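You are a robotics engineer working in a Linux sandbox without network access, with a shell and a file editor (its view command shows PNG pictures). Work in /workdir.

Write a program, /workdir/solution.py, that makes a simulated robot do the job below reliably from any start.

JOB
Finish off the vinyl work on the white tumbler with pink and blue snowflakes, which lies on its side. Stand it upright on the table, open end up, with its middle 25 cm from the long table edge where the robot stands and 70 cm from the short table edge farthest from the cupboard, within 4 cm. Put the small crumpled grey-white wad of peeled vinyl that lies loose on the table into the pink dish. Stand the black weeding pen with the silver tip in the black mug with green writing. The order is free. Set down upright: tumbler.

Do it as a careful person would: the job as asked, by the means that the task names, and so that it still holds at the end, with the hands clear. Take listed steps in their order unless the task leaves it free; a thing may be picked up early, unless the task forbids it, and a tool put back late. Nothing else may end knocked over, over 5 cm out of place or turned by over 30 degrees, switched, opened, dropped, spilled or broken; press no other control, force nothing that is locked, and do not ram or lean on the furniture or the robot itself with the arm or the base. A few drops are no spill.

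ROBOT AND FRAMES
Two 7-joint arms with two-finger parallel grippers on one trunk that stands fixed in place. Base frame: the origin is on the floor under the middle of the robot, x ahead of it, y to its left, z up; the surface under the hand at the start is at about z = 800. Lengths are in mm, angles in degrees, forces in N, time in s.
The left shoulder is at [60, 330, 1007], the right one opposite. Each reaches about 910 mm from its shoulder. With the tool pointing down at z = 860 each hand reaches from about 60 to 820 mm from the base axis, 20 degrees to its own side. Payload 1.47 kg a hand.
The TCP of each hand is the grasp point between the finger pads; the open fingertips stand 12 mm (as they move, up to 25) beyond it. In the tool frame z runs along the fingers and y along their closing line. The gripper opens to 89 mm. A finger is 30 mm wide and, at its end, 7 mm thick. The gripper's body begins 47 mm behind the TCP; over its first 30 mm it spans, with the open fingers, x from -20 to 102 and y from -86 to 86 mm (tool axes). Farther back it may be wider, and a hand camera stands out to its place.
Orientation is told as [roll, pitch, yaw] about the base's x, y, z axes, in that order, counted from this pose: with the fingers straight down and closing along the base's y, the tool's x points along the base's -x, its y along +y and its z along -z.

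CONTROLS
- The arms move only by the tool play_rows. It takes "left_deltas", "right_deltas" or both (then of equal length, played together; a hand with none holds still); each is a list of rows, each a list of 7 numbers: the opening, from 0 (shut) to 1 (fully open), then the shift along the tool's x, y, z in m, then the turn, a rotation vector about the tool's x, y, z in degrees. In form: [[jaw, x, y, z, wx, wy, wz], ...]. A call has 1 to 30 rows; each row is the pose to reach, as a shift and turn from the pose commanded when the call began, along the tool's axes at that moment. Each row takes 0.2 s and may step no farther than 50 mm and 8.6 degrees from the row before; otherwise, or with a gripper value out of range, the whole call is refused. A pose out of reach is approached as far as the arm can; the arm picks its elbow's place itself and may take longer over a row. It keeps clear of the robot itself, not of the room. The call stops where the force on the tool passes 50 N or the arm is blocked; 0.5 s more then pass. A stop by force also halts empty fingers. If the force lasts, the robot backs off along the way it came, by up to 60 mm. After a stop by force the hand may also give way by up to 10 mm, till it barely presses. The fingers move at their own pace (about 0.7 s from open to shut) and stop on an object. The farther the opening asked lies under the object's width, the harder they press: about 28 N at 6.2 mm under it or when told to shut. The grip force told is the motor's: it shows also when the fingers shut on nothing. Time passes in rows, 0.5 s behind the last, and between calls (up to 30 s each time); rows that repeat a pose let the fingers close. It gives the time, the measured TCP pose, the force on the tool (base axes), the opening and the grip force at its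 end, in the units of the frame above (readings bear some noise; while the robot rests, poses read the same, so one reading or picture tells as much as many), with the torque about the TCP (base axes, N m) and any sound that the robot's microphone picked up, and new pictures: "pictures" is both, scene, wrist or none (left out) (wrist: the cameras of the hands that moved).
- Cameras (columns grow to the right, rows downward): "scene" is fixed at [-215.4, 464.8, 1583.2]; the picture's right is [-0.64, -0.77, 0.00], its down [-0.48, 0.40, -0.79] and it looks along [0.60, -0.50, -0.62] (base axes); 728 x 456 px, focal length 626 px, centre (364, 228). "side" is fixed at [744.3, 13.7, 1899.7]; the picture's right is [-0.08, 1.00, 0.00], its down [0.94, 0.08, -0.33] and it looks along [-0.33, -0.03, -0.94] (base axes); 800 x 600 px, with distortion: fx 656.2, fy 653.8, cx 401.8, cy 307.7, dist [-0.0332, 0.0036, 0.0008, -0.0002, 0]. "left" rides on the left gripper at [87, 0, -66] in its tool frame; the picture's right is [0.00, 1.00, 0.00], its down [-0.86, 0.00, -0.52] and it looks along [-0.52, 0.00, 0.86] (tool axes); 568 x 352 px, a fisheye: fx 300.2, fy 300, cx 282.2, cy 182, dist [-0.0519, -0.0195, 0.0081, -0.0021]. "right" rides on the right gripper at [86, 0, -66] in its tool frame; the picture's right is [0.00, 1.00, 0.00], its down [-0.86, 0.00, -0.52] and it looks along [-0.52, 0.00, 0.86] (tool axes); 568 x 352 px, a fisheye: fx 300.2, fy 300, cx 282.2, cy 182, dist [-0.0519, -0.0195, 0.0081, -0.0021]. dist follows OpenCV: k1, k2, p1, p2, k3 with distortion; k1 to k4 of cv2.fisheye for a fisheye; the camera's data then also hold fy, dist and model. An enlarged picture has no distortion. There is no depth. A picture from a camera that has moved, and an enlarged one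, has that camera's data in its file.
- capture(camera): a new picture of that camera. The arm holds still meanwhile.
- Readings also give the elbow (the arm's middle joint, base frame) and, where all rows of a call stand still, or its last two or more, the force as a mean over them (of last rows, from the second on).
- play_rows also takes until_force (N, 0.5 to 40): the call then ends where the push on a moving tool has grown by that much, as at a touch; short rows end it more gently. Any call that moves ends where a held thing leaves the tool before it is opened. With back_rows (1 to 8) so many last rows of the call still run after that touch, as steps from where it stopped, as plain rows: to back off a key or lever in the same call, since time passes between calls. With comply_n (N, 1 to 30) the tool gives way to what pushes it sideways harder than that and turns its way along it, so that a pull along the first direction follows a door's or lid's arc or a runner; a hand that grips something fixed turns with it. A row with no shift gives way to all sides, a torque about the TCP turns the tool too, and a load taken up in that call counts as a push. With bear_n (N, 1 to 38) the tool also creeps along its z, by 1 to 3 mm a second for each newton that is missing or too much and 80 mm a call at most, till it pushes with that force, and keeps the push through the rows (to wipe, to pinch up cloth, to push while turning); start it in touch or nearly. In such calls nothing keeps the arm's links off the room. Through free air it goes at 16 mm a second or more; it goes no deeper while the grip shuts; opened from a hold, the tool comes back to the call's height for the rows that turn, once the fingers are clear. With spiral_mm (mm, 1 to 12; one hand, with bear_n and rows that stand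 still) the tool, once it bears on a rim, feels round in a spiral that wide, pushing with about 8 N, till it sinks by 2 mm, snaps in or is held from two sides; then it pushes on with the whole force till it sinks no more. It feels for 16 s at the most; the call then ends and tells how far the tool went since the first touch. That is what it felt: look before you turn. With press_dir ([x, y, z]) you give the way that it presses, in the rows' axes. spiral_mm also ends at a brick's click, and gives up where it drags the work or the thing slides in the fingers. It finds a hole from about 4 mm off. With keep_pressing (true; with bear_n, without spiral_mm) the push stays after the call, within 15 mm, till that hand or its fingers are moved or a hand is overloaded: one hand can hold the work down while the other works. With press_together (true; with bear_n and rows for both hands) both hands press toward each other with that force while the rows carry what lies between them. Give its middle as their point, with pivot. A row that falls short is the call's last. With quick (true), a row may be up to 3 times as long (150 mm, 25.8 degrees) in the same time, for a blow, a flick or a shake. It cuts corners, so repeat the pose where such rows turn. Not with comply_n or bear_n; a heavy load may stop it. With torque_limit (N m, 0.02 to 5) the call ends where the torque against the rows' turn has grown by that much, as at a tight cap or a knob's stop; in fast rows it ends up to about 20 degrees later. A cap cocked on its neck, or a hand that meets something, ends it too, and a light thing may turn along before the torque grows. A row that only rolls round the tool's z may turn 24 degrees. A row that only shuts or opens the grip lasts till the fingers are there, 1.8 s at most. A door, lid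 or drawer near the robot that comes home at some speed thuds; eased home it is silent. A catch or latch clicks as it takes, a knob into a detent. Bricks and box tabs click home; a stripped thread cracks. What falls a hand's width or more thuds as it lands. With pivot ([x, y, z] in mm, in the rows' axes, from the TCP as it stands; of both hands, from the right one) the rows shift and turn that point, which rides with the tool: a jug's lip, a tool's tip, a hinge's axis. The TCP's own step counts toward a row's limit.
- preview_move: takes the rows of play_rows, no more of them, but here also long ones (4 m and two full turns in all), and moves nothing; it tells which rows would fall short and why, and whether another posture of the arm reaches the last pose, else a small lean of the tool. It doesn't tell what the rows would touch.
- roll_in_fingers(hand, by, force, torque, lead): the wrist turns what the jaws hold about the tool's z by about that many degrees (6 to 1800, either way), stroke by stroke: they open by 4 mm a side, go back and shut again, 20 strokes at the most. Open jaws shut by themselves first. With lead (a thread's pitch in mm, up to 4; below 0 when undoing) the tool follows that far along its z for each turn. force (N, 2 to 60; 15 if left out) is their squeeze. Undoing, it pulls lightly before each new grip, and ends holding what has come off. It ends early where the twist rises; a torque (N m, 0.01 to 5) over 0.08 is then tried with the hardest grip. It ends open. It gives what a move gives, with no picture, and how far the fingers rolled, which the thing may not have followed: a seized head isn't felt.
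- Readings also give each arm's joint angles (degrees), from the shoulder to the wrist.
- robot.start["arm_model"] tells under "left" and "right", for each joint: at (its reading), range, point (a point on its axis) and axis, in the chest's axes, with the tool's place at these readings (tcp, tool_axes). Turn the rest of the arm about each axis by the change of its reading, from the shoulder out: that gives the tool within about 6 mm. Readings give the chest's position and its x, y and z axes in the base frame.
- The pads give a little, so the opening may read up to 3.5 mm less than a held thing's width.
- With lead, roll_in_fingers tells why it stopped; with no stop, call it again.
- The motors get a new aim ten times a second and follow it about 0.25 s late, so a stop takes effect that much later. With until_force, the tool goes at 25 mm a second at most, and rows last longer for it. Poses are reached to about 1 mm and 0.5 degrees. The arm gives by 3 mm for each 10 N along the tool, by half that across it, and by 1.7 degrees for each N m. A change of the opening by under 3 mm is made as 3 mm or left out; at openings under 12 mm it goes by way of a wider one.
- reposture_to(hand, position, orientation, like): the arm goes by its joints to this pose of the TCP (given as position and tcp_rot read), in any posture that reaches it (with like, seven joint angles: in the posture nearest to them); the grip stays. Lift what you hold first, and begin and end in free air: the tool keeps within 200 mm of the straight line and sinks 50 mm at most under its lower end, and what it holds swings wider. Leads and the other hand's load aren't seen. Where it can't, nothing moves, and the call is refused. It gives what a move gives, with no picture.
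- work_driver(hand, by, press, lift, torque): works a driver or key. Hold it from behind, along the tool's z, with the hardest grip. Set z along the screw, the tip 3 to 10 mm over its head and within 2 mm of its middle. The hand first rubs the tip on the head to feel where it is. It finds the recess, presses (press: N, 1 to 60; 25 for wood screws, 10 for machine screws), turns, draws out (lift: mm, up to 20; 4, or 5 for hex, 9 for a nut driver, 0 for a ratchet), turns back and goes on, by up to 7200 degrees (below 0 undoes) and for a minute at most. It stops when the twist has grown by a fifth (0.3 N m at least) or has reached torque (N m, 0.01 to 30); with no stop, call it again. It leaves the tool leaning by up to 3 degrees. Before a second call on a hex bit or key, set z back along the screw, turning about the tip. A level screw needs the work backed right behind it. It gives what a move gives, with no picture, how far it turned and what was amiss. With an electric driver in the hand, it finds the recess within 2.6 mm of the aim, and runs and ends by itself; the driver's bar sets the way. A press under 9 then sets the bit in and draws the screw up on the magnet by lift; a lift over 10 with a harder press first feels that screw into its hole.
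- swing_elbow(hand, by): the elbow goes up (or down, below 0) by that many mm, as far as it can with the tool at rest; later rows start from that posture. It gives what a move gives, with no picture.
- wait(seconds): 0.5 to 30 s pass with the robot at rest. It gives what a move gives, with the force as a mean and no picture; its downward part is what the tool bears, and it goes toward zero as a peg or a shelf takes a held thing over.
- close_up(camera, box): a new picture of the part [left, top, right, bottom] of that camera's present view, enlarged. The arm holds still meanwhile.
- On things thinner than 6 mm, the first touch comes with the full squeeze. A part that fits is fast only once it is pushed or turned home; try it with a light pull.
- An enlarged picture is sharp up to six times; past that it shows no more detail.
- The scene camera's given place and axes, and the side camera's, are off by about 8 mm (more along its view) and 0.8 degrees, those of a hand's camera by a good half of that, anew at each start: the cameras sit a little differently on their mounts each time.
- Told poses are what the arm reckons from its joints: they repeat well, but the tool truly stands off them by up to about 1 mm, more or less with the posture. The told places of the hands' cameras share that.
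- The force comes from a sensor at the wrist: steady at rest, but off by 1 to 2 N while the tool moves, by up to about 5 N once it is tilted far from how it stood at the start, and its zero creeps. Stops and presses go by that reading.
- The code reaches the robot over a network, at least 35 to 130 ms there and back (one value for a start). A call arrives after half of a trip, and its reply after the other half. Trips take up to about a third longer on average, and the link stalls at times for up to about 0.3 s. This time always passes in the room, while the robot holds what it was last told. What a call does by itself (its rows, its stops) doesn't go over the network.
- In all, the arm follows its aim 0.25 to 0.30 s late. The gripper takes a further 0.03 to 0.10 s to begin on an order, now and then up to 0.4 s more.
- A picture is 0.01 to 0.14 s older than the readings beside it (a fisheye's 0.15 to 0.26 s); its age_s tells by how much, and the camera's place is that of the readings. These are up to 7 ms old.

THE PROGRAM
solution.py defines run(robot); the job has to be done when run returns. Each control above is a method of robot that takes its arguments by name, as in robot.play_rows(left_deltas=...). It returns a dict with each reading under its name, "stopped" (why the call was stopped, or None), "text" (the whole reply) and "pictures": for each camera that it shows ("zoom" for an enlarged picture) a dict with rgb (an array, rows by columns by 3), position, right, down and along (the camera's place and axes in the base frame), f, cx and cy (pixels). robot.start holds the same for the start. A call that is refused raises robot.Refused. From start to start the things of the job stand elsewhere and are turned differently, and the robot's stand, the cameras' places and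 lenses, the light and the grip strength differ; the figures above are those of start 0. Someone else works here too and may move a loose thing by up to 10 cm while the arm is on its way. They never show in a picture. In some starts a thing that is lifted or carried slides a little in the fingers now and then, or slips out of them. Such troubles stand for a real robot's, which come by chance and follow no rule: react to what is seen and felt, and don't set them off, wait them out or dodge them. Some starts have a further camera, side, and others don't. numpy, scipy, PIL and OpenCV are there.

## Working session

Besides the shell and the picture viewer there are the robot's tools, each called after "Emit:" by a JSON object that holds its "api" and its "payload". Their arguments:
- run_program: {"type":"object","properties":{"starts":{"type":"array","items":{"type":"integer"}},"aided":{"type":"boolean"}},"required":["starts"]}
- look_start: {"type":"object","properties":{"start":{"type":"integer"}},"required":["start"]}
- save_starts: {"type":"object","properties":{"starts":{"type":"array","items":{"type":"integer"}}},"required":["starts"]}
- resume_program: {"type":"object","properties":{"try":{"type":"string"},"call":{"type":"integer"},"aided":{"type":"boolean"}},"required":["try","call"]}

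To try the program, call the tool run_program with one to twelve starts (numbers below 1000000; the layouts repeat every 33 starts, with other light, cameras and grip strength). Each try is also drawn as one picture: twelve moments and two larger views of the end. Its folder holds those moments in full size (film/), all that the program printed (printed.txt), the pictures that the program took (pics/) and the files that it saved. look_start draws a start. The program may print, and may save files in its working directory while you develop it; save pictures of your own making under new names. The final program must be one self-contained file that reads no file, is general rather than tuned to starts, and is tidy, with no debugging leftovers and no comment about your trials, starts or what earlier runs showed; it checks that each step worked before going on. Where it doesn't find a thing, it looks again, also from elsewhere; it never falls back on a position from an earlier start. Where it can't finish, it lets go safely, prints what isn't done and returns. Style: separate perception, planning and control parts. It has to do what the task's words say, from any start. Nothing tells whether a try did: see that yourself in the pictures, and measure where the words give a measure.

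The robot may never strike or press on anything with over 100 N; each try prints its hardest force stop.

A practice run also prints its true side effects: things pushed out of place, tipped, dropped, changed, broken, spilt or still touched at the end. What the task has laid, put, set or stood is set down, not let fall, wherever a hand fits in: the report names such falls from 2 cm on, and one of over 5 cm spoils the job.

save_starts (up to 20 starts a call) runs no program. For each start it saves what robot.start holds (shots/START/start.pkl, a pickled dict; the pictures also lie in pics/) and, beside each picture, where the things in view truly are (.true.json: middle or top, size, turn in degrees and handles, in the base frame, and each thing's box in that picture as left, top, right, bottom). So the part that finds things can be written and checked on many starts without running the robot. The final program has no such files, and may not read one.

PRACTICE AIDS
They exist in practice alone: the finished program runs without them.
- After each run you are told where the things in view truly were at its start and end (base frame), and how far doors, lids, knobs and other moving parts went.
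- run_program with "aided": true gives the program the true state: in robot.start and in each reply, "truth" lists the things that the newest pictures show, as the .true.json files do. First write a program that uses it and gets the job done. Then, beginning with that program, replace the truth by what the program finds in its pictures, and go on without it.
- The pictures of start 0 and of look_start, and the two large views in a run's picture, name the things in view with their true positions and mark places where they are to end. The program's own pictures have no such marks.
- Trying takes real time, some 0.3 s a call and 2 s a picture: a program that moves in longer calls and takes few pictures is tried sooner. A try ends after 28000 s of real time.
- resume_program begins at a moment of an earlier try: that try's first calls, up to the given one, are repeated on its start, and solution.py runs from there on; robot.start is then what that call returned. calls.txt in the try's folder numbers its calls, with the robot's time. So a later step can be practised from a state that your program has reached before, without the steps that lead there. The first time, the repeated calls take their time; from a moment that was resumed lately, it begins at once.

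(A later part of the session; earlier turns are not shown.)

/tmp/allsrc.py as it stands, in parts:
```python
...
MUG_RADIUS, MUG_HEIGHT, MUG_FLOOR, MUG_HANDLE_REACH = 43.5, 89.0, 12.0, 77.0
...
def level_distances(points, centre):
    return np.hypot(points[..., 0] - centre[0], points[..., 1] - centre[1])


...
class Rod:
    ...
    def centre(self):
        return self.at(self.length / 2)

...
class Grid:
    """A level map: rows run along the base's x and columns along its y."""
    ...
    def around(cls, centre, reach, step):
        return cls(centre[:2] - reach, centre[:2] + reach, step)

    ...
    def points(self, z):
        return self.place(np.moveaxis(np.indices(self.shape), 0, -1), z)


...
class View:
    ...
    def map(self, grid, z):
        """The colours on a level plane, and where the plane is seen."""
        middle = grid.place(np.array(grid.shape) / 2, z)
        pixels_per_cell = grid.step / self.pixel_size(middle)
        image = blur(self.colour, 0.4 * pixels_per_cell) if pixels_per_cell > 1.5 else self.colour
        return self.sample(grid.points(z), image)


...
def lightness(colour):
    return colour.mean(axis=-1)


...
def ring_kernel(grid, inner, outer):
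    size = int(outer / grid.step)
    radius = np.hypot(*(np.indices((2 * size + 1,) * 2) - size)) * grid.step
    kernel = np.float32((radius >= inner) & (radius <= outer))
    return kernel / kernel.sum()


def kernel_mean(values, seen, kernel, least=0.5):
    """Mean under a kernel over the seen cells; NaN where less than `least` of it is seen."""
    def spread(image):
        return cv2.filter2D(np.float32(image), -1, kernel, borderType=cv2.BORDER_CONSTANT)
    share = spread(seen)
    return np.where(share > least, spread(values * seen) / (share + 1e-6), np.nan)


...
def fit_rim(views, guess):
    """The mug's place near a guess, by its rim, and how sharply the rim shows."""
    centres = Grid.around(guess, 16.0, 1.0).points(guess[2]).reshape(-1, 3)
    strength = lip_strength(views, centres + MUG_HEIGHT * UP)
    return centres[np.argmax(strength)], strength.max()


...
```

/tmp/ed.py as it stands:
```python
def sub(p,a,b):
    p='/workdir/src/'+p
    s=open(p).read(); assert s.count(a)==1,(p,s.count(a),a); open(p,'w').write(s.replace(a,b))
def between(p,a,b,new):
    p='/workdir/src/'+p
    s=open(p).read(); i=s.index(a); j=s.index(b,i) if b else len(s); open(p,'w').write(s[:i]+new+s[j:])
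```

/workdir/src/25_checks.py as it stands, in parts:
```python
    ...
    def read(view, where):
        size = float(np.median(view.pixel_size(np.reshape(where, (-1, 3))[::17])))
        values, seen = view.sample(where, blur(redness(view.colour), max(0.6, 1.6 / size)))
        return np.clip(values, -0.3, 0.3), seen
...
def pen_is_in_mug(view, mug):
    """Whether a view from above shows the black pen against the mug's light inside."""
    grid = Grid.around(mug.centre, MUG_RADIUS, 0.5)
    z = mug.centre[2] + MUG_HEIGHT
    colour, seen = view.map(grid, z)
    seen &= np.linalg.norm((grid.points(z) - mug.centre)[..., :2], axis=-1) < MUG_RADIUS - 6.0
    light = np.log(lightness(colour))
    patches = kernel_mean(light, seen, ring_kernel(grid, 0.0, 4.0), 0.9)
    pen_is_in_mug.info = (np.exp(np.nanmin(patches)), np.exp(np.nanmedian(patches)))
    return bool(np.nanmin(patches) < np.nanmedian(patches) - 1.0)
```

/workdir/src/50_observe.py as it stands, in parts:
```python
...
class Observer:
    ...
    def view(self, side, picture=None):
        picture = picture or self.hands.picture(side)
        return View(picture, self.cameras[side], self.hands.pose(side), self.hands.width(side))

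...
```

```bash
cd /workdir; cat > /tmp/e.py <<'EOF'
exec(open('/workdir/dev/ed.py').read())
between('25_checks.py','''    grid = Grid.around(mug.centre, MUG_RADIUS, 0.5)''','''    pen_is_in_mug.info''','''    centre, _ = fit_rim([view], mug.centre)
    grid, z = Grid.around(centre, MUG_RADIUS, 0.5), centre[2] + MUG_HEIGHT
    colour, seen = view.map(grid, z)
    seen &= level_distances(grid.points(z), centre) < MUG_RADIUS - 4.0
    patches = kernel_mean(np.log(lightness(colour)), seen, ring_kernel(grid, 0.0, 1.5), 0.9)
''')
sub('25_checks.py','np.nanmedian(patches) - 1.0)','np.nanmedian(patches) - 1.25)')
EOF
python3 /tmp/e.py; rm -rf exp/src_dev; cp -r src exp/src_dev; cat src/23_rods.py src/25_checks.py; grep -n '\.info' src/*.py | cut -c1-90
```

```text
def match_shape(values, seen, grid, z, shape, angles):
    """The best place of a level shape, as (likeness, contrast, centre, angle).

    `shape(along, across)` gives the expected values and the weight of each cell.
    """
    size = int(shape.reach / grid.step)
    offsets = np.moveaxis(np.indices((2 * size + 1,) * 2) - size, 0, -1) * grid.step
    seen = np.float32(seen)
    values = np.float32(values) * seen

    def spread(image, kernel):
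        return cv2.filter2D(image, -1, np.float32(kernel), borderType=cv2.BORDER_CONSTANT)
    best = (0.0, 0.0, None, None)
    for angle in angles:
        model, weight = shape(offsets @ heading(angle)[:2], offsets @ heading(angle + 90.0)[:2])
        weight = weight / weight.sum()
        share = spread(seen, weight) + 1e-6
        mean, model_mean = spread(values, weight) / share, spread(seen, weight * model) / share
        both = spread(values, weight * model) / share - mean * model_mean
        variance = spread(values ** 2, weight) / share - mean ** 2
        model_variance = np.maximum(spread(seen, weight * model ** 2) / share - model_mean ** 2, 1e-3)
        likeness = both / np.sqrt((np.abs(variance) + 0.005) * model_variance) * ramp(share, 0.4, 0.7)
        cell = tuple(best_cell(likeness))
        if likeness[cell] > best[0]:
            best = (float(likeness[cell]), float(both[cell] / model_variance[cell]),
                    grid.place(cell, z), float(angle))
    return best


def pen_shape(along, across):
    """The pen's darkness from above, with the tip toward negative `along`."""
    from_tip, across = along + PEN_LENGTH / 2, np.abs(across)
    radius = np.interp(from_tip, [-1, 0, 12, PEN_CONE, 126, 128, PEN_LENGTH - 1, PEN_LENGTH + 1],
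                       [-2, 1.2, 4.2, PEN_RADIUS, PEN_RADIUS, 4, 4, -2])
    shade = np.interp(from_tip, [PEN_CONE - 1, PEN_CONE + 1], [0.45, 1.0])
    clip = (from_tip > 85.0) & (from_tip < 127.0) & (across > PEN_RADIUS) & (across < 11.0)
    weight = (across < 16.0) & (np.abs(along) < PEN_LENGTH / 2 + 16.0) & ~clip
    return shade * ramp(across, radius + 1.0, radius - 1.0), weight * (1.0 + 2.0 * (np.abs(along) > 42.0))


pen_shape.reach = PEN_LENGTH / 2 + 18.0


def find_pen(views, grid, scene):
    z = scene.table_z + PEN_RADIUS

    def blackness_map(grid):
        def blackness(view):
            colour, seen = view.map(grid, z)
            return (np.clip(-np.log(colour.max(axis=-1)), 0.0, 1.4),
                    seen & bare_table(view, grid, z, scene, "pen"))
        return (*pooled(views, grid, z, blackness), grid, z)
    find_pen.info=(0,0,0,0)
    _, _, centre, angle = match_shape(*blackness_map(grid.at_step(2.0)), pen_shape, range(0, 180, 5))
    if centre is None:
        return None
    fine, turns = blackness_map(Grid.around(centre, 105.0, 1.0)), angle + np.arange(-4.0, 4.1, 1.0)
    fits = [match_shape(*fine, pen_shape, turns + flip) for flip in (0.0, 180.0)]
    likeness, contrast, centre, angle = max(fits, key=lambda fit: fit[0])
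    if likeness < 0.72 or contrast < 0.5:
        return None
    pen = Rod(centre - PEN_LENGTH / 2 * heading(angle), heading(angle), PEN_LENGTH, PEN_RADIUS)

    def blackness_along(start, end):
        line = pen.at(np.arange(start, end))
        cells = fine[2].cell([line + aside * heading(angle + 90.0) for aside in (-3.0, 0.0, 3.0)])
        return ndimage.map_coordinates(fine[0], np.moveaxis(cells, -1, 0), order=1).max(axis=0)
    barrel = np.percentile(blackness_along(PEN_CONE + 6.0, PEN_LENGTH - 12.0), 15)
    beyond = max(blackness_along(start, start + 8.0).mean() for start in (-16.0, PEN_LENGTH + 10.0))
    find_pen.info = (likeness, min(f[0] for f in fits), contrast, barrel-beyond)
    return pen if barrel - beyond > 0.6 else None


def tumbler_shape(along, across):
    inside = ramp(np.abs(across), 36.0, 26.0) * ramp(np.abs(along), 110.0, 95.0)
    return inside, 1.0 * ((np.abs(across) < 70.0) & (np.abs(along) < 135.0))


tumbler_shape.reach = 150.0


def snowflakes(colour, step):
    """High where small pink and blue-green marks lie on white; low on mere outlines."""
    white = ramp(lightness(colour), 0.55, 0.8) * ramp(saturation(colour), 0.16, 0.08)
    near_white = ramp(blur(white, 4.0 / step), 0.05, 0.25) * ramp(lightness(colour), 0.35, 0.55)
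    marks = speckle(blur(redness(colour), 1.6 / step), step, 5.0)
    return ramp(marks, 0.0015, 0.006) * blur(near_white, 3.0 / step)


def edge_strength(view, points, normals):
    """Mean sharpness, along the last axis, of the picture's edges across an outline."""
    size = float(view.pixel_size(points.reshape(-1, 3).mean(axis=0)))
    image, gap = blur(np.log(view.colour), max(0.5, 0.6 / size)), max(1.0, 0.8 * size)
    inner, seen = view.sample(points - gap * normals, image)
    outer, _ = view.sample(points + gap * normals, image)
    step = np.tanh(np.abs(lightness(inner - outer)) / 0.12)
    return np.where(seen, step, 0.2).mean(axis=-1) / max(size, 0.8) ** 2


def flank_points(view, centres, axis):
    """Points on the two lines along which the view grazes a tumbler, and their normals."""
    toward = view.position - centres
    toward -= (toward @ axis)[:, None] * axis
    distance = np.linalg.norm(toward, axis=-1, keepdims=True)
    toward, share = toward / distance, np.minimum(TUMBLER_RADIUS / distance, 0.95)
    sideways = np.sqrt(1.0 - share ** 2) * np.cross(axis, toward)
    along = np.linspace(-85.0, 85.0, 24)[:, None] * axis
    normals = np.stack([share * toward + sideways, share * toward - sideways], 1)[:, :, None]
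    return centres[:, None, None] + TUMBLER_RADIUS * normals + along, normals


def fit_lying_tumbler(views, centre, angle):
    """Moves a guess onto the tumbler's flanks and then between its ends."""
    for turns, shifts in ((np.arange(-9.0, 9.1, 1.0), np.arange(-18.0, 18.1, 1.0)),
                          (np.arange(-1.0, 1.1, 0.25), np.arange(-1.5, 1.6, 0.5))):
        places = [centre + shifts[:, None] * heading(angle + turn + 90.0) for turn in turns]
        score = np.array([sum(edge_strength(view, *flank_points(view, centres, heading(angle + turn)))
                              .sum(axis=-1) for view in views)
                          for turn, centres in zip(turns, places)])
        turn, shift = best_cell(score)
        centre, angle = places[turn][shift], angle + turns[turn]
    fit_lying_tumbler.info = score.max() / 2 / sum(1/max(v.pixel_size(centre),.8)**2 for v in views)
    axis, arc = heading(angle), np.radians(np.linspace(-55.0, 55.0, 23))[:, None]
    arc = TUMBLER_RADIUS * (np.cos(arc) * UP + np.sin(arc) * heading(angle + 90.0))
    shifts = np.arange(-30.0, 30.1, 1.0)
    ends = [centre + (shifts[:, None, None] + sign * TUMBLER_WRAP / 2) * axis + arc for sign in (-1, 1)]
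    score = sum(ndimage.gaussian_filter1d(edge_strength(view, end, axis), 1.0)
                for view in views for end in ends)
    return centre + shifts[np.argmax(score)] * axis, axis


def find_lying_tumbler(views, grid, scene):
    """The tumbler where it lies, with either end as its foot."""
    z, grid = scene.table_z + 1.6 * TUMBLER_RADIUS, grid.at_step(2.0)

    def pattern(view):
        colour, seen = view.map(grid, z)
        return snowflakes(colour, grid.step), seen
    values, seen = pooled(views, grid, z, pattern)
    likeness, contrast, centre, angle = match_shape(
        values, seen & (scene.inside_table(grid.points(z)) > 0.0), grid, z, tumbler_shape,
        range(0, 180, 4))
    find_lying_tumbler.info = (likeness, contrast, centre, angle, values)
    if likeness < 0.55 or contrast < 0.25:
        return None
    centre = at_height(centre, scene.table_z + TUMBLER_RADIUS)
    near = sorted((view for view in views if view.sample(centre[None])[1][0]),
                  key=lambda view: view.pixel_size(centre))[:4]
    centre, axis = fit_lying_tumbler(near or views, centre, angle)
    return Rod(centre - TUMBLER_WRAP / 2 * axis, axis, TUMBLER_WRAP, TUMBLER_RADIUS)


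def find_standing_tumbler(views, grid, scene):
    """The tumbler where it stands with its dark mouth up."""
    z, grid = scene.table_z + TUMBLER_LENGTH, grid.at_step(2.0)

    def dark(view):
        colour, seen = view.map(grid, z)
        return ramp(lightness(colour), 0.7, 0.45), seen & bare_table(view, grid, z, scene, "tumbler")
    values, seen = pooled(views, grid, z, dark)
    score = (kernel_mean(values, seen, ring_kernel(grid, 0.0, TUMBLER_RADIUS - 5.0), 0.8)
             - kernel_mean(values, seen, ring_kernel(grid, TUMBLER_RADIUS, TUMBLER_RADIUS + 10.0)))
    found = peaks(score, grid, z, 0.6, 100.0, 1)
    find_standing_tumbler.info = np.nanmax(score)
    if not found:
        return None
    return Rod(at_height(found[0][1], scene.table_z), UP, TUMBLER_LENGTH, TUMBLER_RADIUS)


def foot_is_open(view, tumbler):
    """Whether a view of the foot shows the dark inside (True), the bottom (False) or neither."""
    toward = unit(view.position - tumbler.foot)
    if toward @ tumbler.axis > -0.45:
        return None
    middle = tumbler.at(5.0)
    colour, seen = view.sample(np.vstack([hoops(middle, tumbler.axis, r) for r in (6, 12, 16, 20)]))
    low, high = np.percentile(lightness(colour), [20, 85])
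    foot_is_open.info = (low, high)
    if seen.mean() < 0.8 or np.median(saturation(colour)) > 0.35:
        return None
    if low < 0.24:
        return True
    return False if low > 0.32 and high < 1.6 * low else None
def facing_wall(tumbler, view):
    """Points of the tumbler's wall that the view sees squarely."""
    toward = view.position - tumbler.foot
    toward = unit(toward - (toward @ tumbler.axis) * tumbler.axis)
    ring = heading(np.arange(-45.0, 46.0, 5.0))[:, :2] @ [toward, np.cross(tumbler.axis, toward)]
    along = tumbler.at(np.arange(20.0, tumbler.length - 10.0, 3.0))
    points = (along[:, None] + tumbler.radius * ring).reshape(-1, 3)
    return points[view.sample(points)[1]]


def shows_print(view, tumbler):
    points = facing_wall(tumbler, view)
    return len(points) > 100 and redness(view.sample(points)[0]).std() > 0.07


def print_likeness(first, points, second, places):
    """How alike the print is at `points` in one view and at each set of `places` in another."""
    def read(view, where):
        size = float(np.median(view.pixel_size(np.reshape(where, (-1, 3))[::17])))
        values, seen = view.sample(where, blur(redness(view.colour), max(0.6, 1.6 / size)))
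        return np.clip(values, -0.3, 0.3), seen
    wanted, _ = read(first, points)
    values, seen = read(second, places)
    share = seen / (seen.sum(axis=-1, keepdims=True) + 1e-6)
    wanted, values = (v - (v * share).sum(axis=-1, keepdims=True) for v in (wanted, values))
    spreads = [(v ** 2 * share).sum(axis=-1) + 1e-4 for v in (wanted, values)]
    likeness = (wanted * values * share).sum(axis=-1) / np.sqrt(spreads[0] * spreads[1])
    return likeness * ramp(seen.mean(axis=-1), 0.2, 0.4)


def tumbler_is_unmoved(before, now, tumbler):
    points = facing_wall(tumbler, now)
    points = points[before.sample(points)[1]]
    if len(points) < 100:
        return False
    shifts = Grid.around(np.zeros(2), 6.0, 1.5).points(0.0).reshape(-1, 1, 3)
    return print_likeness(before, points, now, points + shifts).max() > 0.5


def after_slides(points, slides):
    """Points in a tool's frame after each slide: a turn about y and shifts along x and z."""
    turns = Rotation.from_euler("y", slides[:, :1], degrees=True).as_matrix()
    shifts = np.c_[slides[:, 1], np.zeros(len(slides)), slides[:, 2]]
    return points @ turns.transpose(0, 2, 1) + shifts[:, None]


def slide_by_print(gripped, now, held):
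    """A small slide of the held tumbler since the view `gripped`, or None."""
    points = facing_wall(held.in_base(gripped.tool), gripped)[::2]
    best = np.zeros(3)
    for step in (3.0, 0.75):
        slides = best + step * np.array(list(itertools.product(range(-4, 5), repeat=3)))
        places = now.tool.to_base(after_slides(gripped.tool.to_tool(points), slides))
        likeness = print_likeness(gripped, points, now, places)
        best = slides[np.argmax(likeness - 0.004 * np.linalg.norm(slides, axis=1))]
    slide_by_print.info = (likeness.max(), best)
    return best if likeness.max() > 0.83 else None


def slide_by_mouth(view, held):
    """A slide that has brought the held tumbler's steel rim into view, or None."""
    slides = np.array(list(itertools.product(
        np.arange(-15.0, 30.0, 1.0), np.arange(-54.0, 10.0, 1.5), np.arange(-9.0, 22.0, 1.5))))
    too_near = blur(lightness(view.colour), 1.5) < 0.07
    view.clear[cv2.dilate(np.uint8(too_near), disc(7)) > 0] = 0
    sharpness = 0.0
    for depth, radius in ((0.0, TUMBLER_RADIUS - 3.0), (2.0, TUMBLER_RADIUS)):
        ring, wider = (view.tool.to_base(after_slides(
            hoops(held.at(held.length - depth), held.axis, each), slides))
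            for each in (radius, radius + 1.0))
        sharpness += edge_strength(view, ring, wider - ring)
    slide_by_mouth.info = (sharpness.max(), slides[np.argmax(sharpness)])
    return slides[np.argmax(sharpness)] if sharpness.max() > 2.0 else None


def tumbler_in_hand(gripped, now, held):
    """The held tumbler in the tool's frame after any slide since the view `gripped`."""
    slide = slide_by_print(gripped, now, held)
    if slide is None:
        slide = slide_by_mouth(now, held)
    if slide is None:
        return held
    turn, along, out = slide
    return held.in_base(Pose(np.array([along, 0.0, out]), turn_about([0, 1, 0], turn)))


def pen_end_error(view, pen):
    """How far beyond its expected place the pen's rear end shows; None where no pen shows."""
    along = np.arange(pen.length - 60.0, pen.length + 30.0, 0.5)
    line = pen.at(along)
    aside = unit(np.cross(pen.axis, view.position - pen.at(pen.length)))
    light = np.array([np.log(lightness(view.sample(line + offset * aside)[0]))
                      for offset in (-1.5, 0.0, 1.5)]).mean(axis=0)
    steps = np.convolve(light, np.r_[np.ones(16), -np.ones(16)] / 16, "valid")
    crests = np.flatnonzero((steps > 0.55) & (steps == ndimage.maximum_filter1d(steps, 13)))
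    return along[crests[-1] + 16] - pen.length if len(crests) else None


def pen_is_in_mug(view, mug):
    """Whether a view from above shows the black pen against the mug's light inside."""
    centre, _ = fit_rim([view], mug.centre)
    grid, z = Grid.around(centre, MUG_RADIUS, 0.5), centre[2] + MUG_HEIGHT
    colour, seen = view.map(grid, z)
    seen &= level_distances(grid.points(z), centre) < MUG_RADIUS - 4.0
    patches = kernel_mean(np.log(lightness(colour)), seen, ring_kernel(grid, 0.0, 1.5), 0.9)
    pen_is_in_mug.info = (np.exp(np.nanmin(patches)), np.exp(np.nanmedian(patches)))
    return bool(np.nanmin(patches) < np.nanmedian(patches) - 1.25)
src/21_table.py:69:    calibrate.info = (sum(len(pair[2]) for pair in pairs), np.median(np
src/21_table.py:118:    find_edges.info = (max(t[0].max() for t in trials), scores.max(), 
src/22_find.py:39:    find_dish.info = [round(s,2) for s,_ in peaks(score, grid, z, 0.0, 1
src/22_find.py:71:    dish_contents.info=[[round(s,2) for s, centre in peaks(score, grid, 
src/22_find.py:142:    find_handle.info = (round(score.max(),2), round(rival,2), best)
src/22_find.py:152:    find_mug.info = []
src/22_find.py:155:        find_mug.info.append((round(evidence,2), round(rim,2)))
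src/22_find.py:192:    find_wad.info = [round(s,3) for s,_ in peaks(score, grid, z, 0.0, 3
src/22_find.py:214:    find_wad_under_rim.info = peaks(score, grid, z, 0.0, 30.0, 1)
src/23_rods.py:53:    find_pen.info=(0,0,0,0)
src/23_rods.py:70:    find_pen.info = (likeness, min(f[0] for f in fits), contrast, barrel
src/23_rods.py:122:    fit_lying_tumbler.info = score.max() / 2 / sum(1/max(v.pixel_size(c
src/23_rods.py:143:    find_lying_tumbler.info = (likeness, contrast, centre, angle, value
src/23_rods.py:164:    find_standing_tumbler.info = np.nanmax(score)
src/23_rods.py:178:    foot_is_open.info = (low, high)
src/25_checks.py:56:    slide_by_print.info = (likeness.max(), best)
src/25_checks.py:72:    slide_by_mouth.info = (sharpness.max(), slides[np.argmax(sharpness
src/25_checks.py:106:    pen_is_in_mug.info = (np.exp(np.nanmin(patches)), np.exp(np.nanme
```

```bash
cd /workdir && wc -l src/*.py && cat src/00_head.py src/10_things.py src/20_view.py src/21_table.py
```

```text
   140 src/00_head.py
   186 src/10_things.py
   200 src/20_view.py
   119 src/21_table.py
   217 src/22_find.py
   183 src/23_rods.py
    59 src/24_clutter.py
   107 src/25_checks.py
    90 src/30_arm.py
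    61 src/31_room.py
   399 src/32_plan.py
   154 src/40_control.py
   269 src/50_observe.py
   286 src/51_job.py
  2470 total
"""Finish the vinyl work: wad into the dish, pen into the mug, tumbler upright.

Parts: geometry helpers, perception (pictures to things), planning (things to
hand poses), control (hand poses to robot calls) and the job that ties them.
Lengths are in mm and angles in degrees, in the robot's base frame.
"""
import itertools
from dataclasses import dataclass, field

import cv2
import numpy as np
from scipy import ndimage
from scipy.optimize import least_squares
from scipy.spatial.transform import Rotation

SIDES = ("left", "right")
UP = np.array([0.0, 0.0, 1.0])

# The job.
FROM_LONG_EDGE = 250.0
FROM_SHORT_EDGE = 700.0
GOAL_TOLERANCE = 40.0

# The things.
NOMINAL_TABLE_Z = 800.0
TUMBLER_RADIUS, TUMBLER_LENGTH = 37.0, 205.0
TUMBLER_WRAP = 213.0  # with the vinyl that stands over its bottom
DISH_RADIUS, DISH_HEIGHT, DISH_FLOOR_RADIUS, DISH_FLOOR = 54.0, 30.0, 33.0, 4.0
MUG_RADIUS, MUG_HEIGHT, MUG_FLOOR, MUG_HANDLE_REACH = 43.5, 89.0, 12.0, 77.0
PEN_RADIUS, PEN_LENGTH, PEN_CONE = 6.0, 137.0, 24.0
WAD_RADIUS, WAD_HEIGHT = 8.5, 12.0

# The part of the room that is mapped, and the part in which the things are looked for.
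SURVEY_LOW, SURVEY_HIGH = (100.0, -800.0), (980.0, 1150.0)
REACH_LOW, REACH_HIGH = (130.0, -700.0), (860.0, 700.0)
LEFT_SHOULDER, DOWNWARD_REACH = (60.0, 330.0), 750.0

# The hand.
FULL_OPENING = 88.8
TOOL_DOWN = np.diag([-1.0, 1.0, -1.0])
CAMERA_PLACE = np.array([87.0, 0.0, -66.0])
CAMERA_TILT = 31.0


# ---------------------------------------------------------------------------
# Geometry
# ---------------------------------------------------------------------------

def other_side(side):
    return "right" if side == "left" else "left"


def unit(vector):
    vector = np.asarray(vector, float)
    return vector / np.linalg.norm(vector)


def heading(angle):
    """Level unit vector (or vectors) at the given angle from the base's x."""
    angle = np.radians(angle)
    return np.stack([np.cos(angle), np.sin(angle), np.zeros_like(angle)], -1)


def bearing(vector):
    return float(np.degrees(np.arctan2(vector[1], vector[0])))


def wrap(angle):
    return (angle + 180.0) % 360.0 - 180.0


def level_distance(a, b):
    return float(np.hypot(a[0] - b[0], a[1] - b[1]))


def level_distances(points, centre):
    return np.hypot(points[..., 0] - centre[0], points[..., 1] - centre[1])


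def at_height(point, z):
    return np.array([point[0], point[1], z], float)


def in_reach(points):
    x, y = LEFT_SHOULDER
    return np.hypot(points[..., 0] - x, np.abs(points[..., 1]) - y) < DOWNWARD_REACH


def turn_about(axis, angle):
    return cv2.Rodrigues(np.asarray(axis, float) * np.radians(angle))[0]


def turn_between(first, second):
    """Rotation vector (degrees, base axes) that takes one frame to the other."""
    return Rotation.from_matrix(second @ first.T).as_rotvec(degrees=True)


def tool_axes(yaw, tilt=0.0):
    """Fingers down with the camera toward `yaw`, then tipped toward the camera."""
    return turn_about(UP, yaw + 180.0) @ turn_about([0, 1, 0], tilt) @ TOOL_DOWN


@dataclass
class Pose:
    """Place and axes (as columns) of a tool."""
    p: np.ndarray
    axes: np.ndarray

    def shifted(self, shift):
        return Pose(self.p + shift, self.axes)

    def backed(self, distance):
        return self.shifted(-distance * self.axes[:, 2])

    def to_base(self, points):
        return self.p + np.asarray(points) @ self.axes.T

    def to_tool(self, points):
        return (np.asarray(points) - self.p) @ self.axes

    def distance_to(self, other):
        return float(np.linalg.norm(other.p - self.p))

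    def angle_to(self, other):
        return float(np.linalg.norm(turn_between(self.axes, other.axes)))

    def steps_to(self, other, length, angle):
        """Poses along the straight way to `other`, no farther apart than given."""
        shift, turn = other.p - self.p, turn_between(self.axes, other.axes)
        count = max(1, int(np.ceil(max(np.linalg.norm(shift) / length,
                                       np.linalg.norm(turn) / angle))))
        return [Pose(self.p + shift * k / count, turn_about(turn, k / count) @ self.axes)
                for k in range(1, count + 1)]


def read_pose(readings, side):
    turn = Rotation.from_euler("xyz", readings[f"{side}_tcp_rot"], degrees=True)
    return Pose(np.array(readings[f"{side}_position"], float), turn.as_matrix() @ TOOL_DOWN)


# ---------------------------------------------------------------------------
# What is known of the table and the things on it
# ---------------------------------------------------------------------------

def hoops(centres, axis, radius):
    """Points on circles of a radius around each of the centres."""
    across = unit(np.cross(axis, [0.1, 0.7, 0.7] if abs(axis[0]) > 0.5 else [1.0, 0.0, 0.0]))
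    ring = heading(np.arange(0.0, 360.0, 20.0))[:, :2] @ [across, np.cross(axis, across)]
    return (np.reshape(centres, (-1, 1, 3)) + radius * ring).reshape(-1, 3)


@dataclass
class Rod:
    """The tumbler or the pen: `axis` runs from the end that is to stand."""
    foot: np.ndarray
    axis: np.ndarray
    length: float
    radius: float

    def at(self, distance):
        return self.foot + np.multiply.outer(distance, self.axis)

    @property
    def centre(self):
        return self.at(self.length / 2)

    @property
    def lowest(self):
        ends = self.at(np.array([0.0, self.length]))
        return ends[:, 2].min() - self.radius * np.hypot(*self.axis[:2])

    @property
    def stands(self):
        return abs(self.axis[2]) > 0.7

    def reversed(self):
        return Rod(self.at(self.length), -self.axis, self.length, self.radius)

    def lying_on(self, table_z):
        """Where it would lie if it fell straight down."""
        axis = heading(bearing(self.axis))
        centre = at_height(self.centre, table_z + self.radius)
        return Rod(centre - self.length / 2 * axis, axis, self.length, self.radius)

    def centred(self):
        """In a tool's frame: as the closing fingers line it up between them."""
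        return Rod(self.foot * [1, 0, 1], unit(self.axis * [1, 0, 1]), self.length, self.radius)

    def in_tool(self, pose):
        return Rod(pose.to_tool(self.foot), self.axis @ pose.axes, self.length, self.radius)

    def in_base(self, pose):
        return Rod(pose.to_base(self.foot), pose.axes @ self.axis, self.length, self.radius)

    def spheres(self):
        count = int(self.length / self.radius) + 1
        centres = self.at(np.linspace(self.radius, self.length - self.radius, count))
        return np.c_[centres, np.full(count, self.radius)]

    def outlines(self):
        margin = 4.0 + 0.35 * self.radius
        ends = self.at(np.array([-margin, self.length + margin]))
        return [hoops(ends, self.axis, self.radius + 4.0)]

    def distance(self, points):
        along = (points - self.foot) @ self.axis
        beside = np.linalg.norm(points - self.at(along), axis=-1) - self.radius
        beyond = np.abs(along - self.length / 2) - self.length / 2
        return np.where((beside < 0) | (beyond < 0), np.maximum(beside, beyond),
                        np.hypot(beside, beyond))


def wall_distance(points, centre, low, high):
    """Distance to a round wall that runs from `low` to `high` (radius, height)."""
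    offset = points - centre
    section = np.stack([np.hypot(offset[..., 0], offset[..., 1]), offset[..., 2]], -1) - low
    span = np.subtract(high, low)
    share = np.clip(section @ span / (span @ span), 0.0, 1.0)
    return np.linalg.norm(section - share[..., None] * span, axis=-1)


@dataclass
class Wad:
    centre: np.ndarray

    def outlines(self):
        return [hoops(self.centre, UP, WAD_RADIUS + 3.0)]

    def distance(self, points):
        return np.linalg.norm(points - self.centre, axis=-1) - WAD_RADIUS


@dataclass
class Dish:
    """`centre` lies on the table; `scraps` are the wads that lie in the dish."""
    centre: np.ndarray
    scraps: list = field(default_factory=list)

    def moved_to(self, centre):
        return Dish(centre, [Wad(scrap.centre + centre - self.centre) for scrap in self.scraps])

    def outlines(self):
        return [np.vstack([hoops(self.centre, UP, DISH_FLOOR_RADIUS + 4.0),
                           hoops(self.centre + DISH_HEIGHT * UP, UP, DISH_RADIUS + 4.0)])]

    def distance(self, points):
        wall = wall_distance(points, self.centre, (DISH_FLOOR_RADIUS, 1.0),
                             (DISH_RADIUS - 1.0, DISH_HEIGHT - 1.0)) - 1.0
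        return np.min([wall] + [scrap.distance(points) for scrap in self.scraps], axis=0)


@dataclass
class Mug:
    """`centre` lies on the table; `handle` is the handle's bearing, if it was seen."""
    centre: np.ndarray
    handle: float = None

    def outlines(self):
        parts = [hoops([self.centre, self.centre + MUG_HEIGHT * UP], UP, MUG_RADIUS + 4.0)]
        if self.handle is not None:
            bow = [self.centre + reach * heading(self.handle) + height * UP
                   for reach in (MUG_RADIUS, MUG_HANDLE_REACH - 8.0) for height in (15.0, 80.0)]
            parts.append(hoops(bow, UP, 11.0))
        return parts

    def distance(self, points):
        radius = MUG_RADIUS - 2.0
        wall = wall_distance(points, self.centre, (radius, 0.0), (radius, MUG_HEIGHT - 2.0)) - 2.0
        radius = MUG_HANDLE_REACH - 16.0
        if self.handle is None:
            handle = wall_distance(points, self.centre, (radius, 0.0), (radius, 66.0)) - 16.0
        else:
            foot = self.centre + radius * heading(self.handle)
            handle = wall_distance(points, foot, (0.0, 0.0), (0.0, 66.0)) - 16.0
        return np.minimum(wall, handle)


@dataclass
class Scene:
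    """All that is known; a thing that has not been found is None."""
    table_z: float = NOMINAL_TABLE_Z
    long_edge: tuple = None
    short_edge: tuple = None
    clutter: object = None
    tumbler: Rod = None
    pen: Rod = None
    wad: Wad = None
    dish: Dish = None
    mug: Mug = None
    look_alikes: list = field(default_factory=list)
    wad_rolls_at: float = None  # the yaw of a pinch under which the wad began to roll

    def inside_table(self, points):
        """Distance from the nearer of the known edges (inward normal, offset)."""
        depths = [points @ edge[0] - edge[1] for edge in (self.long_edge, self.short_edge) if edge]
        return np.min(depths + [np.full(np.shape(points)[:-1], 1e3)], axis=0)

    def tumbler_goal(self):
        normals = np.array([self.long_edge[0][:2], self.short_edge[0][:2]])
        offsets = [self.long_edge[1] + FROM_LONG_EDGE, self.short_edge[1] + FROM_SHORT_EDGE]
        return at_height(np.linalg.solve(normals, offsets), self.table_z)

    def wad_is_under_rim(self):
        return (self.wad is not None and self.dish is not None
                and level_distance(self.wad.centre, self.dish.centre) < DISH_RADIUS + 12.0)

    def hides_wad(self, eye):
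        """Whether another thing stands between the wad and an eye."""
        sight = self.wad.centre + np.outer(np.arange(10.0, 150.0, 5.0), unit(eye - self.wad.centre))
        return any(thing.distance(sight).min() < WAD_RADIUS for thing in self.things(without="wad"))

    def put_in_place(self, name, thing):
        """Notes the room that a thing takes up once it is where the job wants it."""
        if name == "wad":
            self.wad = None
        elif name == "pen":
            self.pen = Rod(self.mug.centre, UP, MUG_FLOOR + PEN_LENGTH, MUG_RADIUS + 20.0)
        else:
            self.tumbler = Rod(at_height(thing.foot, self.table_z), UP, thing.length, thing.radius)

    def things(self, without=None):
        names = ("tumbler", "pen", "wad", "dish", "mug")
        return [getattr(self, name) for name in names
                if name != without and getattr(self, name) is not None]


# ---------------------------------------------------------------------------
# Perception: pictures and maps
# ---------------------------------------------------------------------------

def blur(image, sigma):
    return cv2.GaussianBlur(image.astype(np.float32), (0, 0), sigma)


def masked_blur(image, mask, sigma):
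    """Local mean of an image over the pixels of a mask."""
    weight = mask.astype(np.float32)
    if image.ndim == 3:
        return blur(image * weight[..., None], sigma) / (blur(weight, sigma)[..., None] + 1e-6)
    return blur(image * weight, sigma) / (blur(weight, sigma) + 1e-6)


def ramp(values, low, high):
    """0 at `low`, 1 at `high` and straight between them."""
    return np.clip((values - low) / (high - low), 0.0, 1.0)


def disc(radius):
    return cv2.getStructuringElement(cv2.MORPH_ELLIPSE, (2 * int(radius) + 1,) * 2)


def best_cell(score):
    return np.array(np.unravel_index(np.argmax(score), score.shape))


class Grid:
    """A level map: rows run along the base's x and columns along its y."""

    def __init__(self, low, high, step):
        self.low, self.step = np.array(low[:2], float), float(step)
        self.shape = tuple(int(n) + 1 for n in (np.array(high[:2]) - self.low) / step)

    @classmethod
    def around(cls, centre, reach, step):
        return cls(centre[:2] - reach, centre[:2] + reach, step)

    def at_step(self, step):
        return Grid(self.low, self.place(np.subtract(self.shape, 1), 0.0), step)

    def place(self, cells, z):
        level = self.low + self.step * np.asarray(cells, float)
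        return np.concatenate([level, np.full(level.shape[:-1] + (1,), z)], -1)

    def cell(self, points):
        return (np.asarray(points)[..., :2] - self.low) / self.step

    def points(self, z):
        return self.place(np.moveaxis(np.indices(self.shape), 0, -1), z)


@dataclass
class Camera:
    """What is learnt about a hand's camera.

    `mount` (shift and turn in the tool's axes) corrects its told place and
    `tint` is the colour that it gives to the grey table.
    """
    side: str
    mount: np.ndarray = field(default_factory=lambda: np.zeros(6))
    tint: np.ndarray = None


class View:
    """A picture of a hand's camera; in `colour` the table is about (1, 1, 1)."""

    def __init__(self, picture, camera, tool, opening):
        self.camera, self.tool = camera, tool
        self.height, self.width = picture["rgb"].shape[:2]
        self.focal = np.array([picture["f"], picture.get("fy", picture["f"])], float)
        self.middle = np.array([picture["cx"], picture["cy"]], float)
        self.lens = picture["dist"] if picture.get("model") == "fisheye" else None
        told = np.column_stack([picture[name] for name in ("right", "down", "along")])
        self.told = Pose(np.array(picture["position"], float),
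                         Rotation.from_matrix(told).as_matrix())
        self.clear = self.clear_pixels(opening)
        self.colour = self.balanced(picture["rgb"].astype(np.float32) + 2.0)

    def frame(self, mount=None):
        mount = self.camera.mount if mount is None else mount
        return Pose(self.told.p + self.tool.axes @ mount[:3],
                    turn_about(self.tool.axes @ mount[3:], 1.0) @ self.told.axes)

    @property
    def position(self):
        return self.frame().p

    def pixels(self, points):
        local = self.frame().to_tool(points)
        if self.lens is None:
            scale = 1.0 / np.maximum(local[..., 2], 1e-3)
        else:
            radius = np.hypot(local[..., 0], local[..., 1]) + 1e-9
            angle = np.minimum(np.arctan2(radius, local[..., 2]), 1.4)
            scale = angle * np.polyval([*self.lens[::-1], 1.0], angle ** 2) / radius
        return local[..., :2] * scale[..., None] * self.focal + self.middle

    def rays(self, pixels):
        """Directions in the camera's own axes."""
        flat = (np.asarray(pixels, float) - self.middle) / self.focal
        if self.lens is not None:
            angles = np.linspace(0.0, 1.3, 200)
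            radius = np.linalg.norm(flat, axis=-1) + 1e-9
            angle = np.interp(radius, angles * np.polyval([*self.lens[::-1], 1.0], angles ** 2),
                              angles)
            flat = flat * (np.tan(angle) / radius)[..., None]
        return np.concatenate([flat, np.ones(flat.shape[:-1] + (1,))], -1)

    def ground(self, rays, z, mount=None):
        """Where rays meet a level plane."""
        frame = self.frame(mount)
        rays = rays @ frame.axes.T
        return frame.p + rays * ((z - frame.p[2]) / np.minimum(rays[..., 2:], -1e-3))

    def behind(self, points, z):
        """The places on a level plane that the points hide."""
        rays = points - self.position
        return self.position + rays * ((z - self.position[2]) / np.minimum(rays[..., 2:], -1e-3))

    def pixel_size(self, points):
        return np.linalg.norm(points - self.position, axis=-1) / self.focal[0]

    def clear_pixels(self, opening):
        """Marks what is neither the lens's dark rim nor the camera's own fingers."""
        clear = np.ones((self.height, self.width), np.uint8)
        for sign in (1.0, -1.0):
            for box in finger_boxes(opening):
                outline = self.pixels(self.tool.to_base(box * [1.0, sign, 1.0]))
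                outline = np.clip(outline, -2e4, 2e4).astype(np.int32)
                cv2.fillConvexPoly(clear, cv2.convexHull(outline), 0)
        if self.lens is not None:
            rows, columns = np.indices(clear.shape)
            clear[np.hypot(columns - self.width / 2, rows - self.height / 2) > 282.0] = 0
        return clear

    def balanced(self, rgb):
        """Divides the picture by its commonest light grey, which is the table's."""
        def common_grey(colours, spread):
            light = lightness(colours)
            usable = (light > 0.5 * np.percentile(light, 85)) & (saturation(colours) < spread)
            return np.median(colours[usable] if usable.sum() > 20 else colours, axis=0)
        colours = rgb[self.clear > 0][::7] if self.clear.sum() > 500 else rgb.reshape(-1, 3)
        if self.camera.tint is None:
            grey = common_grey(colours, 0.3)
            self.camera.tint = grey / grey.mean()
        return rgb / (self.camera.tint * common_grey(colours / self.camera.tint, 0.1).mean())

    def sample(self, points, image=None):
        """Values of an image (the colour, if none is given) at points, and where they are seen."""
        pixels = self.pixels(points).astype(np.float32)
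        shape, flat = pixels.shape[:-1], pixels.reshape(-1, 2)
        padded = np.full((-(-len(flat) // 512) * 512, 2), -9.0, np.float32)
        padded[:len(flat)] = np.clip(flat, -9.0, 9e3)

        def read(source, method, border):
            values = cv2.remap(source, padded.reshape(-1, 512, 2), None, method, borderMode=border)
            return values.reshape(len(padded), -1)[:len(flat)].reshape(shape + source.shape[2:])
        values = read(self.colour if image is None else image, cv2.INTER_LINEAR,
                      cv2.BORDER_REPLICATE)
        return values, read(self.clear, cv2.INTER_NEAREST, cv2.BORDER_CONSTANT) > 0

    def map(self, grid, z):
        """The colours on a level plane, and where the plane is seen."""
        middle = grid.place(np.array(grid.shape) / 2, z)
        pixels_per_cell = grid.step / self.pixel_size(middle)
        image = blur(self.colour, 0.4 * pixels_per_cell) if pixels_per_cell > 1.5 else self.colour
        return self.sample(grid.points(z), image)


def finger_boxes(opening):
    """Corners of boxes that cover one finger and its links, in the tool's frame."""
    pad, tip = opening / 2, fingertip_reach(opening)
    return [np.array(list(itertools.product(*spans))) for spans in (
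        ((-17.0, 17.0), (pad - 2.5, pad + 10.0), (tip - 55.0, tip + 4.0)),
        ((-17.0, 17.0), (pad - 2.5, pad + 16.0), (tip - 55.0, tip - 11.0)),
        ((-15.0, 15.0), (pad - 6.0, pad + 23.0), (tip - 60.0, tip - 36.0)),
        ((-15.0, 15.0), (pad - 14.0, pad + 34.0), (tip - 75.0, tip - 48.0)))]


def lightness(colour):
    return colour.mean(axis=-1)


def redness(colour):
    return np.log(colour[..., 0] / colour[..., 1])


def blueness(colour):
    return np.log(colour[..., 2] / colour[..., 1])


def saturation(colour):
    return np.ptp(np.log(colour), axis=-1)


def darkness(colour):
    return ramp(lightness(colour), 0.5, 0.3)
def grain_map(view, grid, z):
    """The fine pattern of the table top, and where it is seen."""
    colour, seen = view.map(grid, z)
    light = np.log(lightness(colour))
    seen &= (light > -0.6) & (saturation(colour) < 0.3)
    seen &= view.pixel_size(grid.points(z)) < 2.2
    return masked_blur(light, seen, 0.9) - masked_blur(light, seen, 5.0), seen


def matched_patches(first, second, grid, z, half=16, reach=9):
    """Places of the same patches in two grain maps, each with a 2 x 2 weight."""
    (pattern, seen), (other, other_seen) = first, second
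    usable = cv2.erode(np.uint8(seen & other_seen), np.ones((2 * half + 7,) * 2, np.uint8)) > 0
    wide = half + reach
    for row, column in itertools.product(range(wide, grid.shape[0] - wide, 14),
                                         range(wide, grid.shape[1] - wide, 14)):
        if not usable[row, column]:
            continue
        score = cv2.matchTemplate(
            other[row - wide:row + wide + 1, column - wide:column + wide + 1],
            pattern[row - half:row + half + 1, column - half:column + half + 1],
            cv2.TM_CCOEFF_NORMED)
        peak = best_cell(score)
        if score.max() < 0.6 or peak.min() == 0 or peak.max() == 2 * reach:
            continue
        top = score[peak[0] - 1:peak[0] + 2, peak[1] - 1:peak[1] + 2]
        cross = (top[2, 2] + top[0, 0] - top[0, 2] - top[2, 0]) / 4
        bend = -np.array([[top[0, 1] - 2 * top[1, 1] + top[2, 1], cross],
                          [cross, top[1, 0] - 2 * top[1, 1] + top[1, 2]]], float)
        if np.linalg.eigvalsh(bend)[0] < 0.01:
            continue
        shift = np.linalg.solve(bend, [(top[2, 1] - top[0, 1]) / 2, (top[1, 2] - top[1, 0]) / 2])
        cell = np.array([row, column])
        yield (grid.place(cell, z), grid.place(cell + peak - reach + shift, z),
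               np.linalg.cholesky(bend / (1.05 - score.max())))


def calibrate(views, cameras, z):
    """Corrects the camera mounts so that all views agree on the table; gives its height."""
    grid = Grid(SURVEY_LOW, SURVEY_HIGH, 2.0)
    maps = [grain_map(view, grid, z) for view in views]
    pairs = []
    for i, j in itertools.combinations(range(len(views)), 2):
        matches = list(matched_patches(maps[i], maps[j], grid, z))
        if matches:
            first, second, weights = map(np.array, zip(*matches))
            pairs.append(((views[i], views[i].rays(views[i].pixels(first))),
                          (views[j], views[j].rays(views[j].pixels(second))), weights))
    if sum(len(weights) for _, _, weights in pairs) < 40:
        return z
    spread = np.r_[[4.0] * 3, [0.45] * 3, [4.0] * 3, [0.45] * 3, 0.4]

    def misses(values, outlier):
        mounts = dict(zip(SIDES, values[:12].reshape(2, 6)))
        height = NOMINAL_TABLE_Z + values[12]

        def ground(view, rays):
            return view.ground(rays, height, mounts[view.camera.side])[:, :2]
        apart = np.concatenate([np.einsum("ni,nij->nj", ground(*first) - ground(*second), weights)
                                for first, second, weights in pairs]).ravel()
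        damped = np.sign(apart) * outlier * np.sqrt(np.log1p((apart / outlier) ** 2))
        return np.r_[damped, 2.0 * values / spread]

    values = np.r_[cameras["left"].mount, cameras["right"].mount, z - NOMINAL_TABLE_Z]
    for outlier in (3.0, 0.6):
        values = least_squares(misses, values, x_scale=spread, args=(outlier,)).x
    for side, mount in zip(SIDES, values[:12].reshape(2, 6)):
        cameras[side].mount = mount
    calibrate.info = (sum(len(pair[2]) for pair in pairs), np.median(np.abs(misses(values,100.))))
    return NOMINAL_TABLE_Z + values[12]


def pooled(views, grid, z, feature):
    """Mean of the maps `feature(view)` gives, nearer views counting more; and where it is seen."""
    total, weights = np.zeros(grid.shape), np.zeros(grid.shape)
    for view in views:
        values, seen = feature(view)
        weight = seen / np.maximum(view.pixel_size(grid.points(z)), 0.8) ** 3
        total += np.where(seen, values, 0.0) * weight
        weights += weight
    return np.float32(total / (weights + 1e-9)), weights > 0.03


def find_edges(views, z):
    """The table's edge at the robot and the one to its left, as (inward normal, offset)."""
    grid = Grid(SURVEY_LOW, SURVEY_HIGH, 2.0)

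    def stone(view):
        colour, seen = view.map(grid, z)
        warmth = np.log(colour[..., 0] / colour[..., 2])
        return ramp(lightness(colour), 0.35, 0.85) * ramp(warmth, 0.4, 0.1), seen
    top, seen = pooled(views, grid, z, stone)

    def read(points):
        cells = np.moveaxis(grid.cell(points), -1, 0)
        return ndimage.map_coordinates(np.where(seen, top, np.nan), cells, order=1, cval=np.nan)

    def step(inward, offsets, along):
        """How clearly the table begins at each offset, on a line through `along`."""
        line = offsets[:, None, None] * inward + along
        inside = np.minimum(read(line + 4.0 * inward), read(line + 25.0 * inward))
        return np.nan_to_num(inside - read(line - 4.0 * inward)).mean(axis=1)

    def middle_of_peak(offsets, scores):
        near = np.abs(offsets - offsets[np.argmax(scores)]) <= 6.0
        return np.average(offsets[near], weights=np.maximum(scores[near], 1e-6) ** 2)

    offsets, along = np.arange(SURVEY_LOW[0], 450.0), np.arange(-500.0, 800.0, 10.0)[:, None]
    trials = [(step(heading(turn), offsets, along * heading(turn + 90.0)), turn)
              for turn in np.arange(-12.0, 12.1, 0.2)]
    scores, turn = max(trials, key=lambda trial: trial[0].max())
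    if scores.max() < 0.2:
        return None, None
    ahead, leftward = heading(turn), heading(turn + 90.0)
    long_edge = (ahead, middle_of_peak(offsets, scores))
    offsets = -np.arange(500.0, SURVEY_HIGH[1])
    scores = step(-leftward, offsets, (long_edge[1] + np.arange(10.0, 400.0, 5.0))[:, None] * ahead)
    find_edges.info = (max(t[0].max() for t in trials), scores.max(), np.max(scores[np.abs(offsets-offsets[np.argmax(scores)])>15]))
    return long_edge, (-leftward, middle_of_peak(offsets, scores)) if scores.max() > 0.15 else None
```

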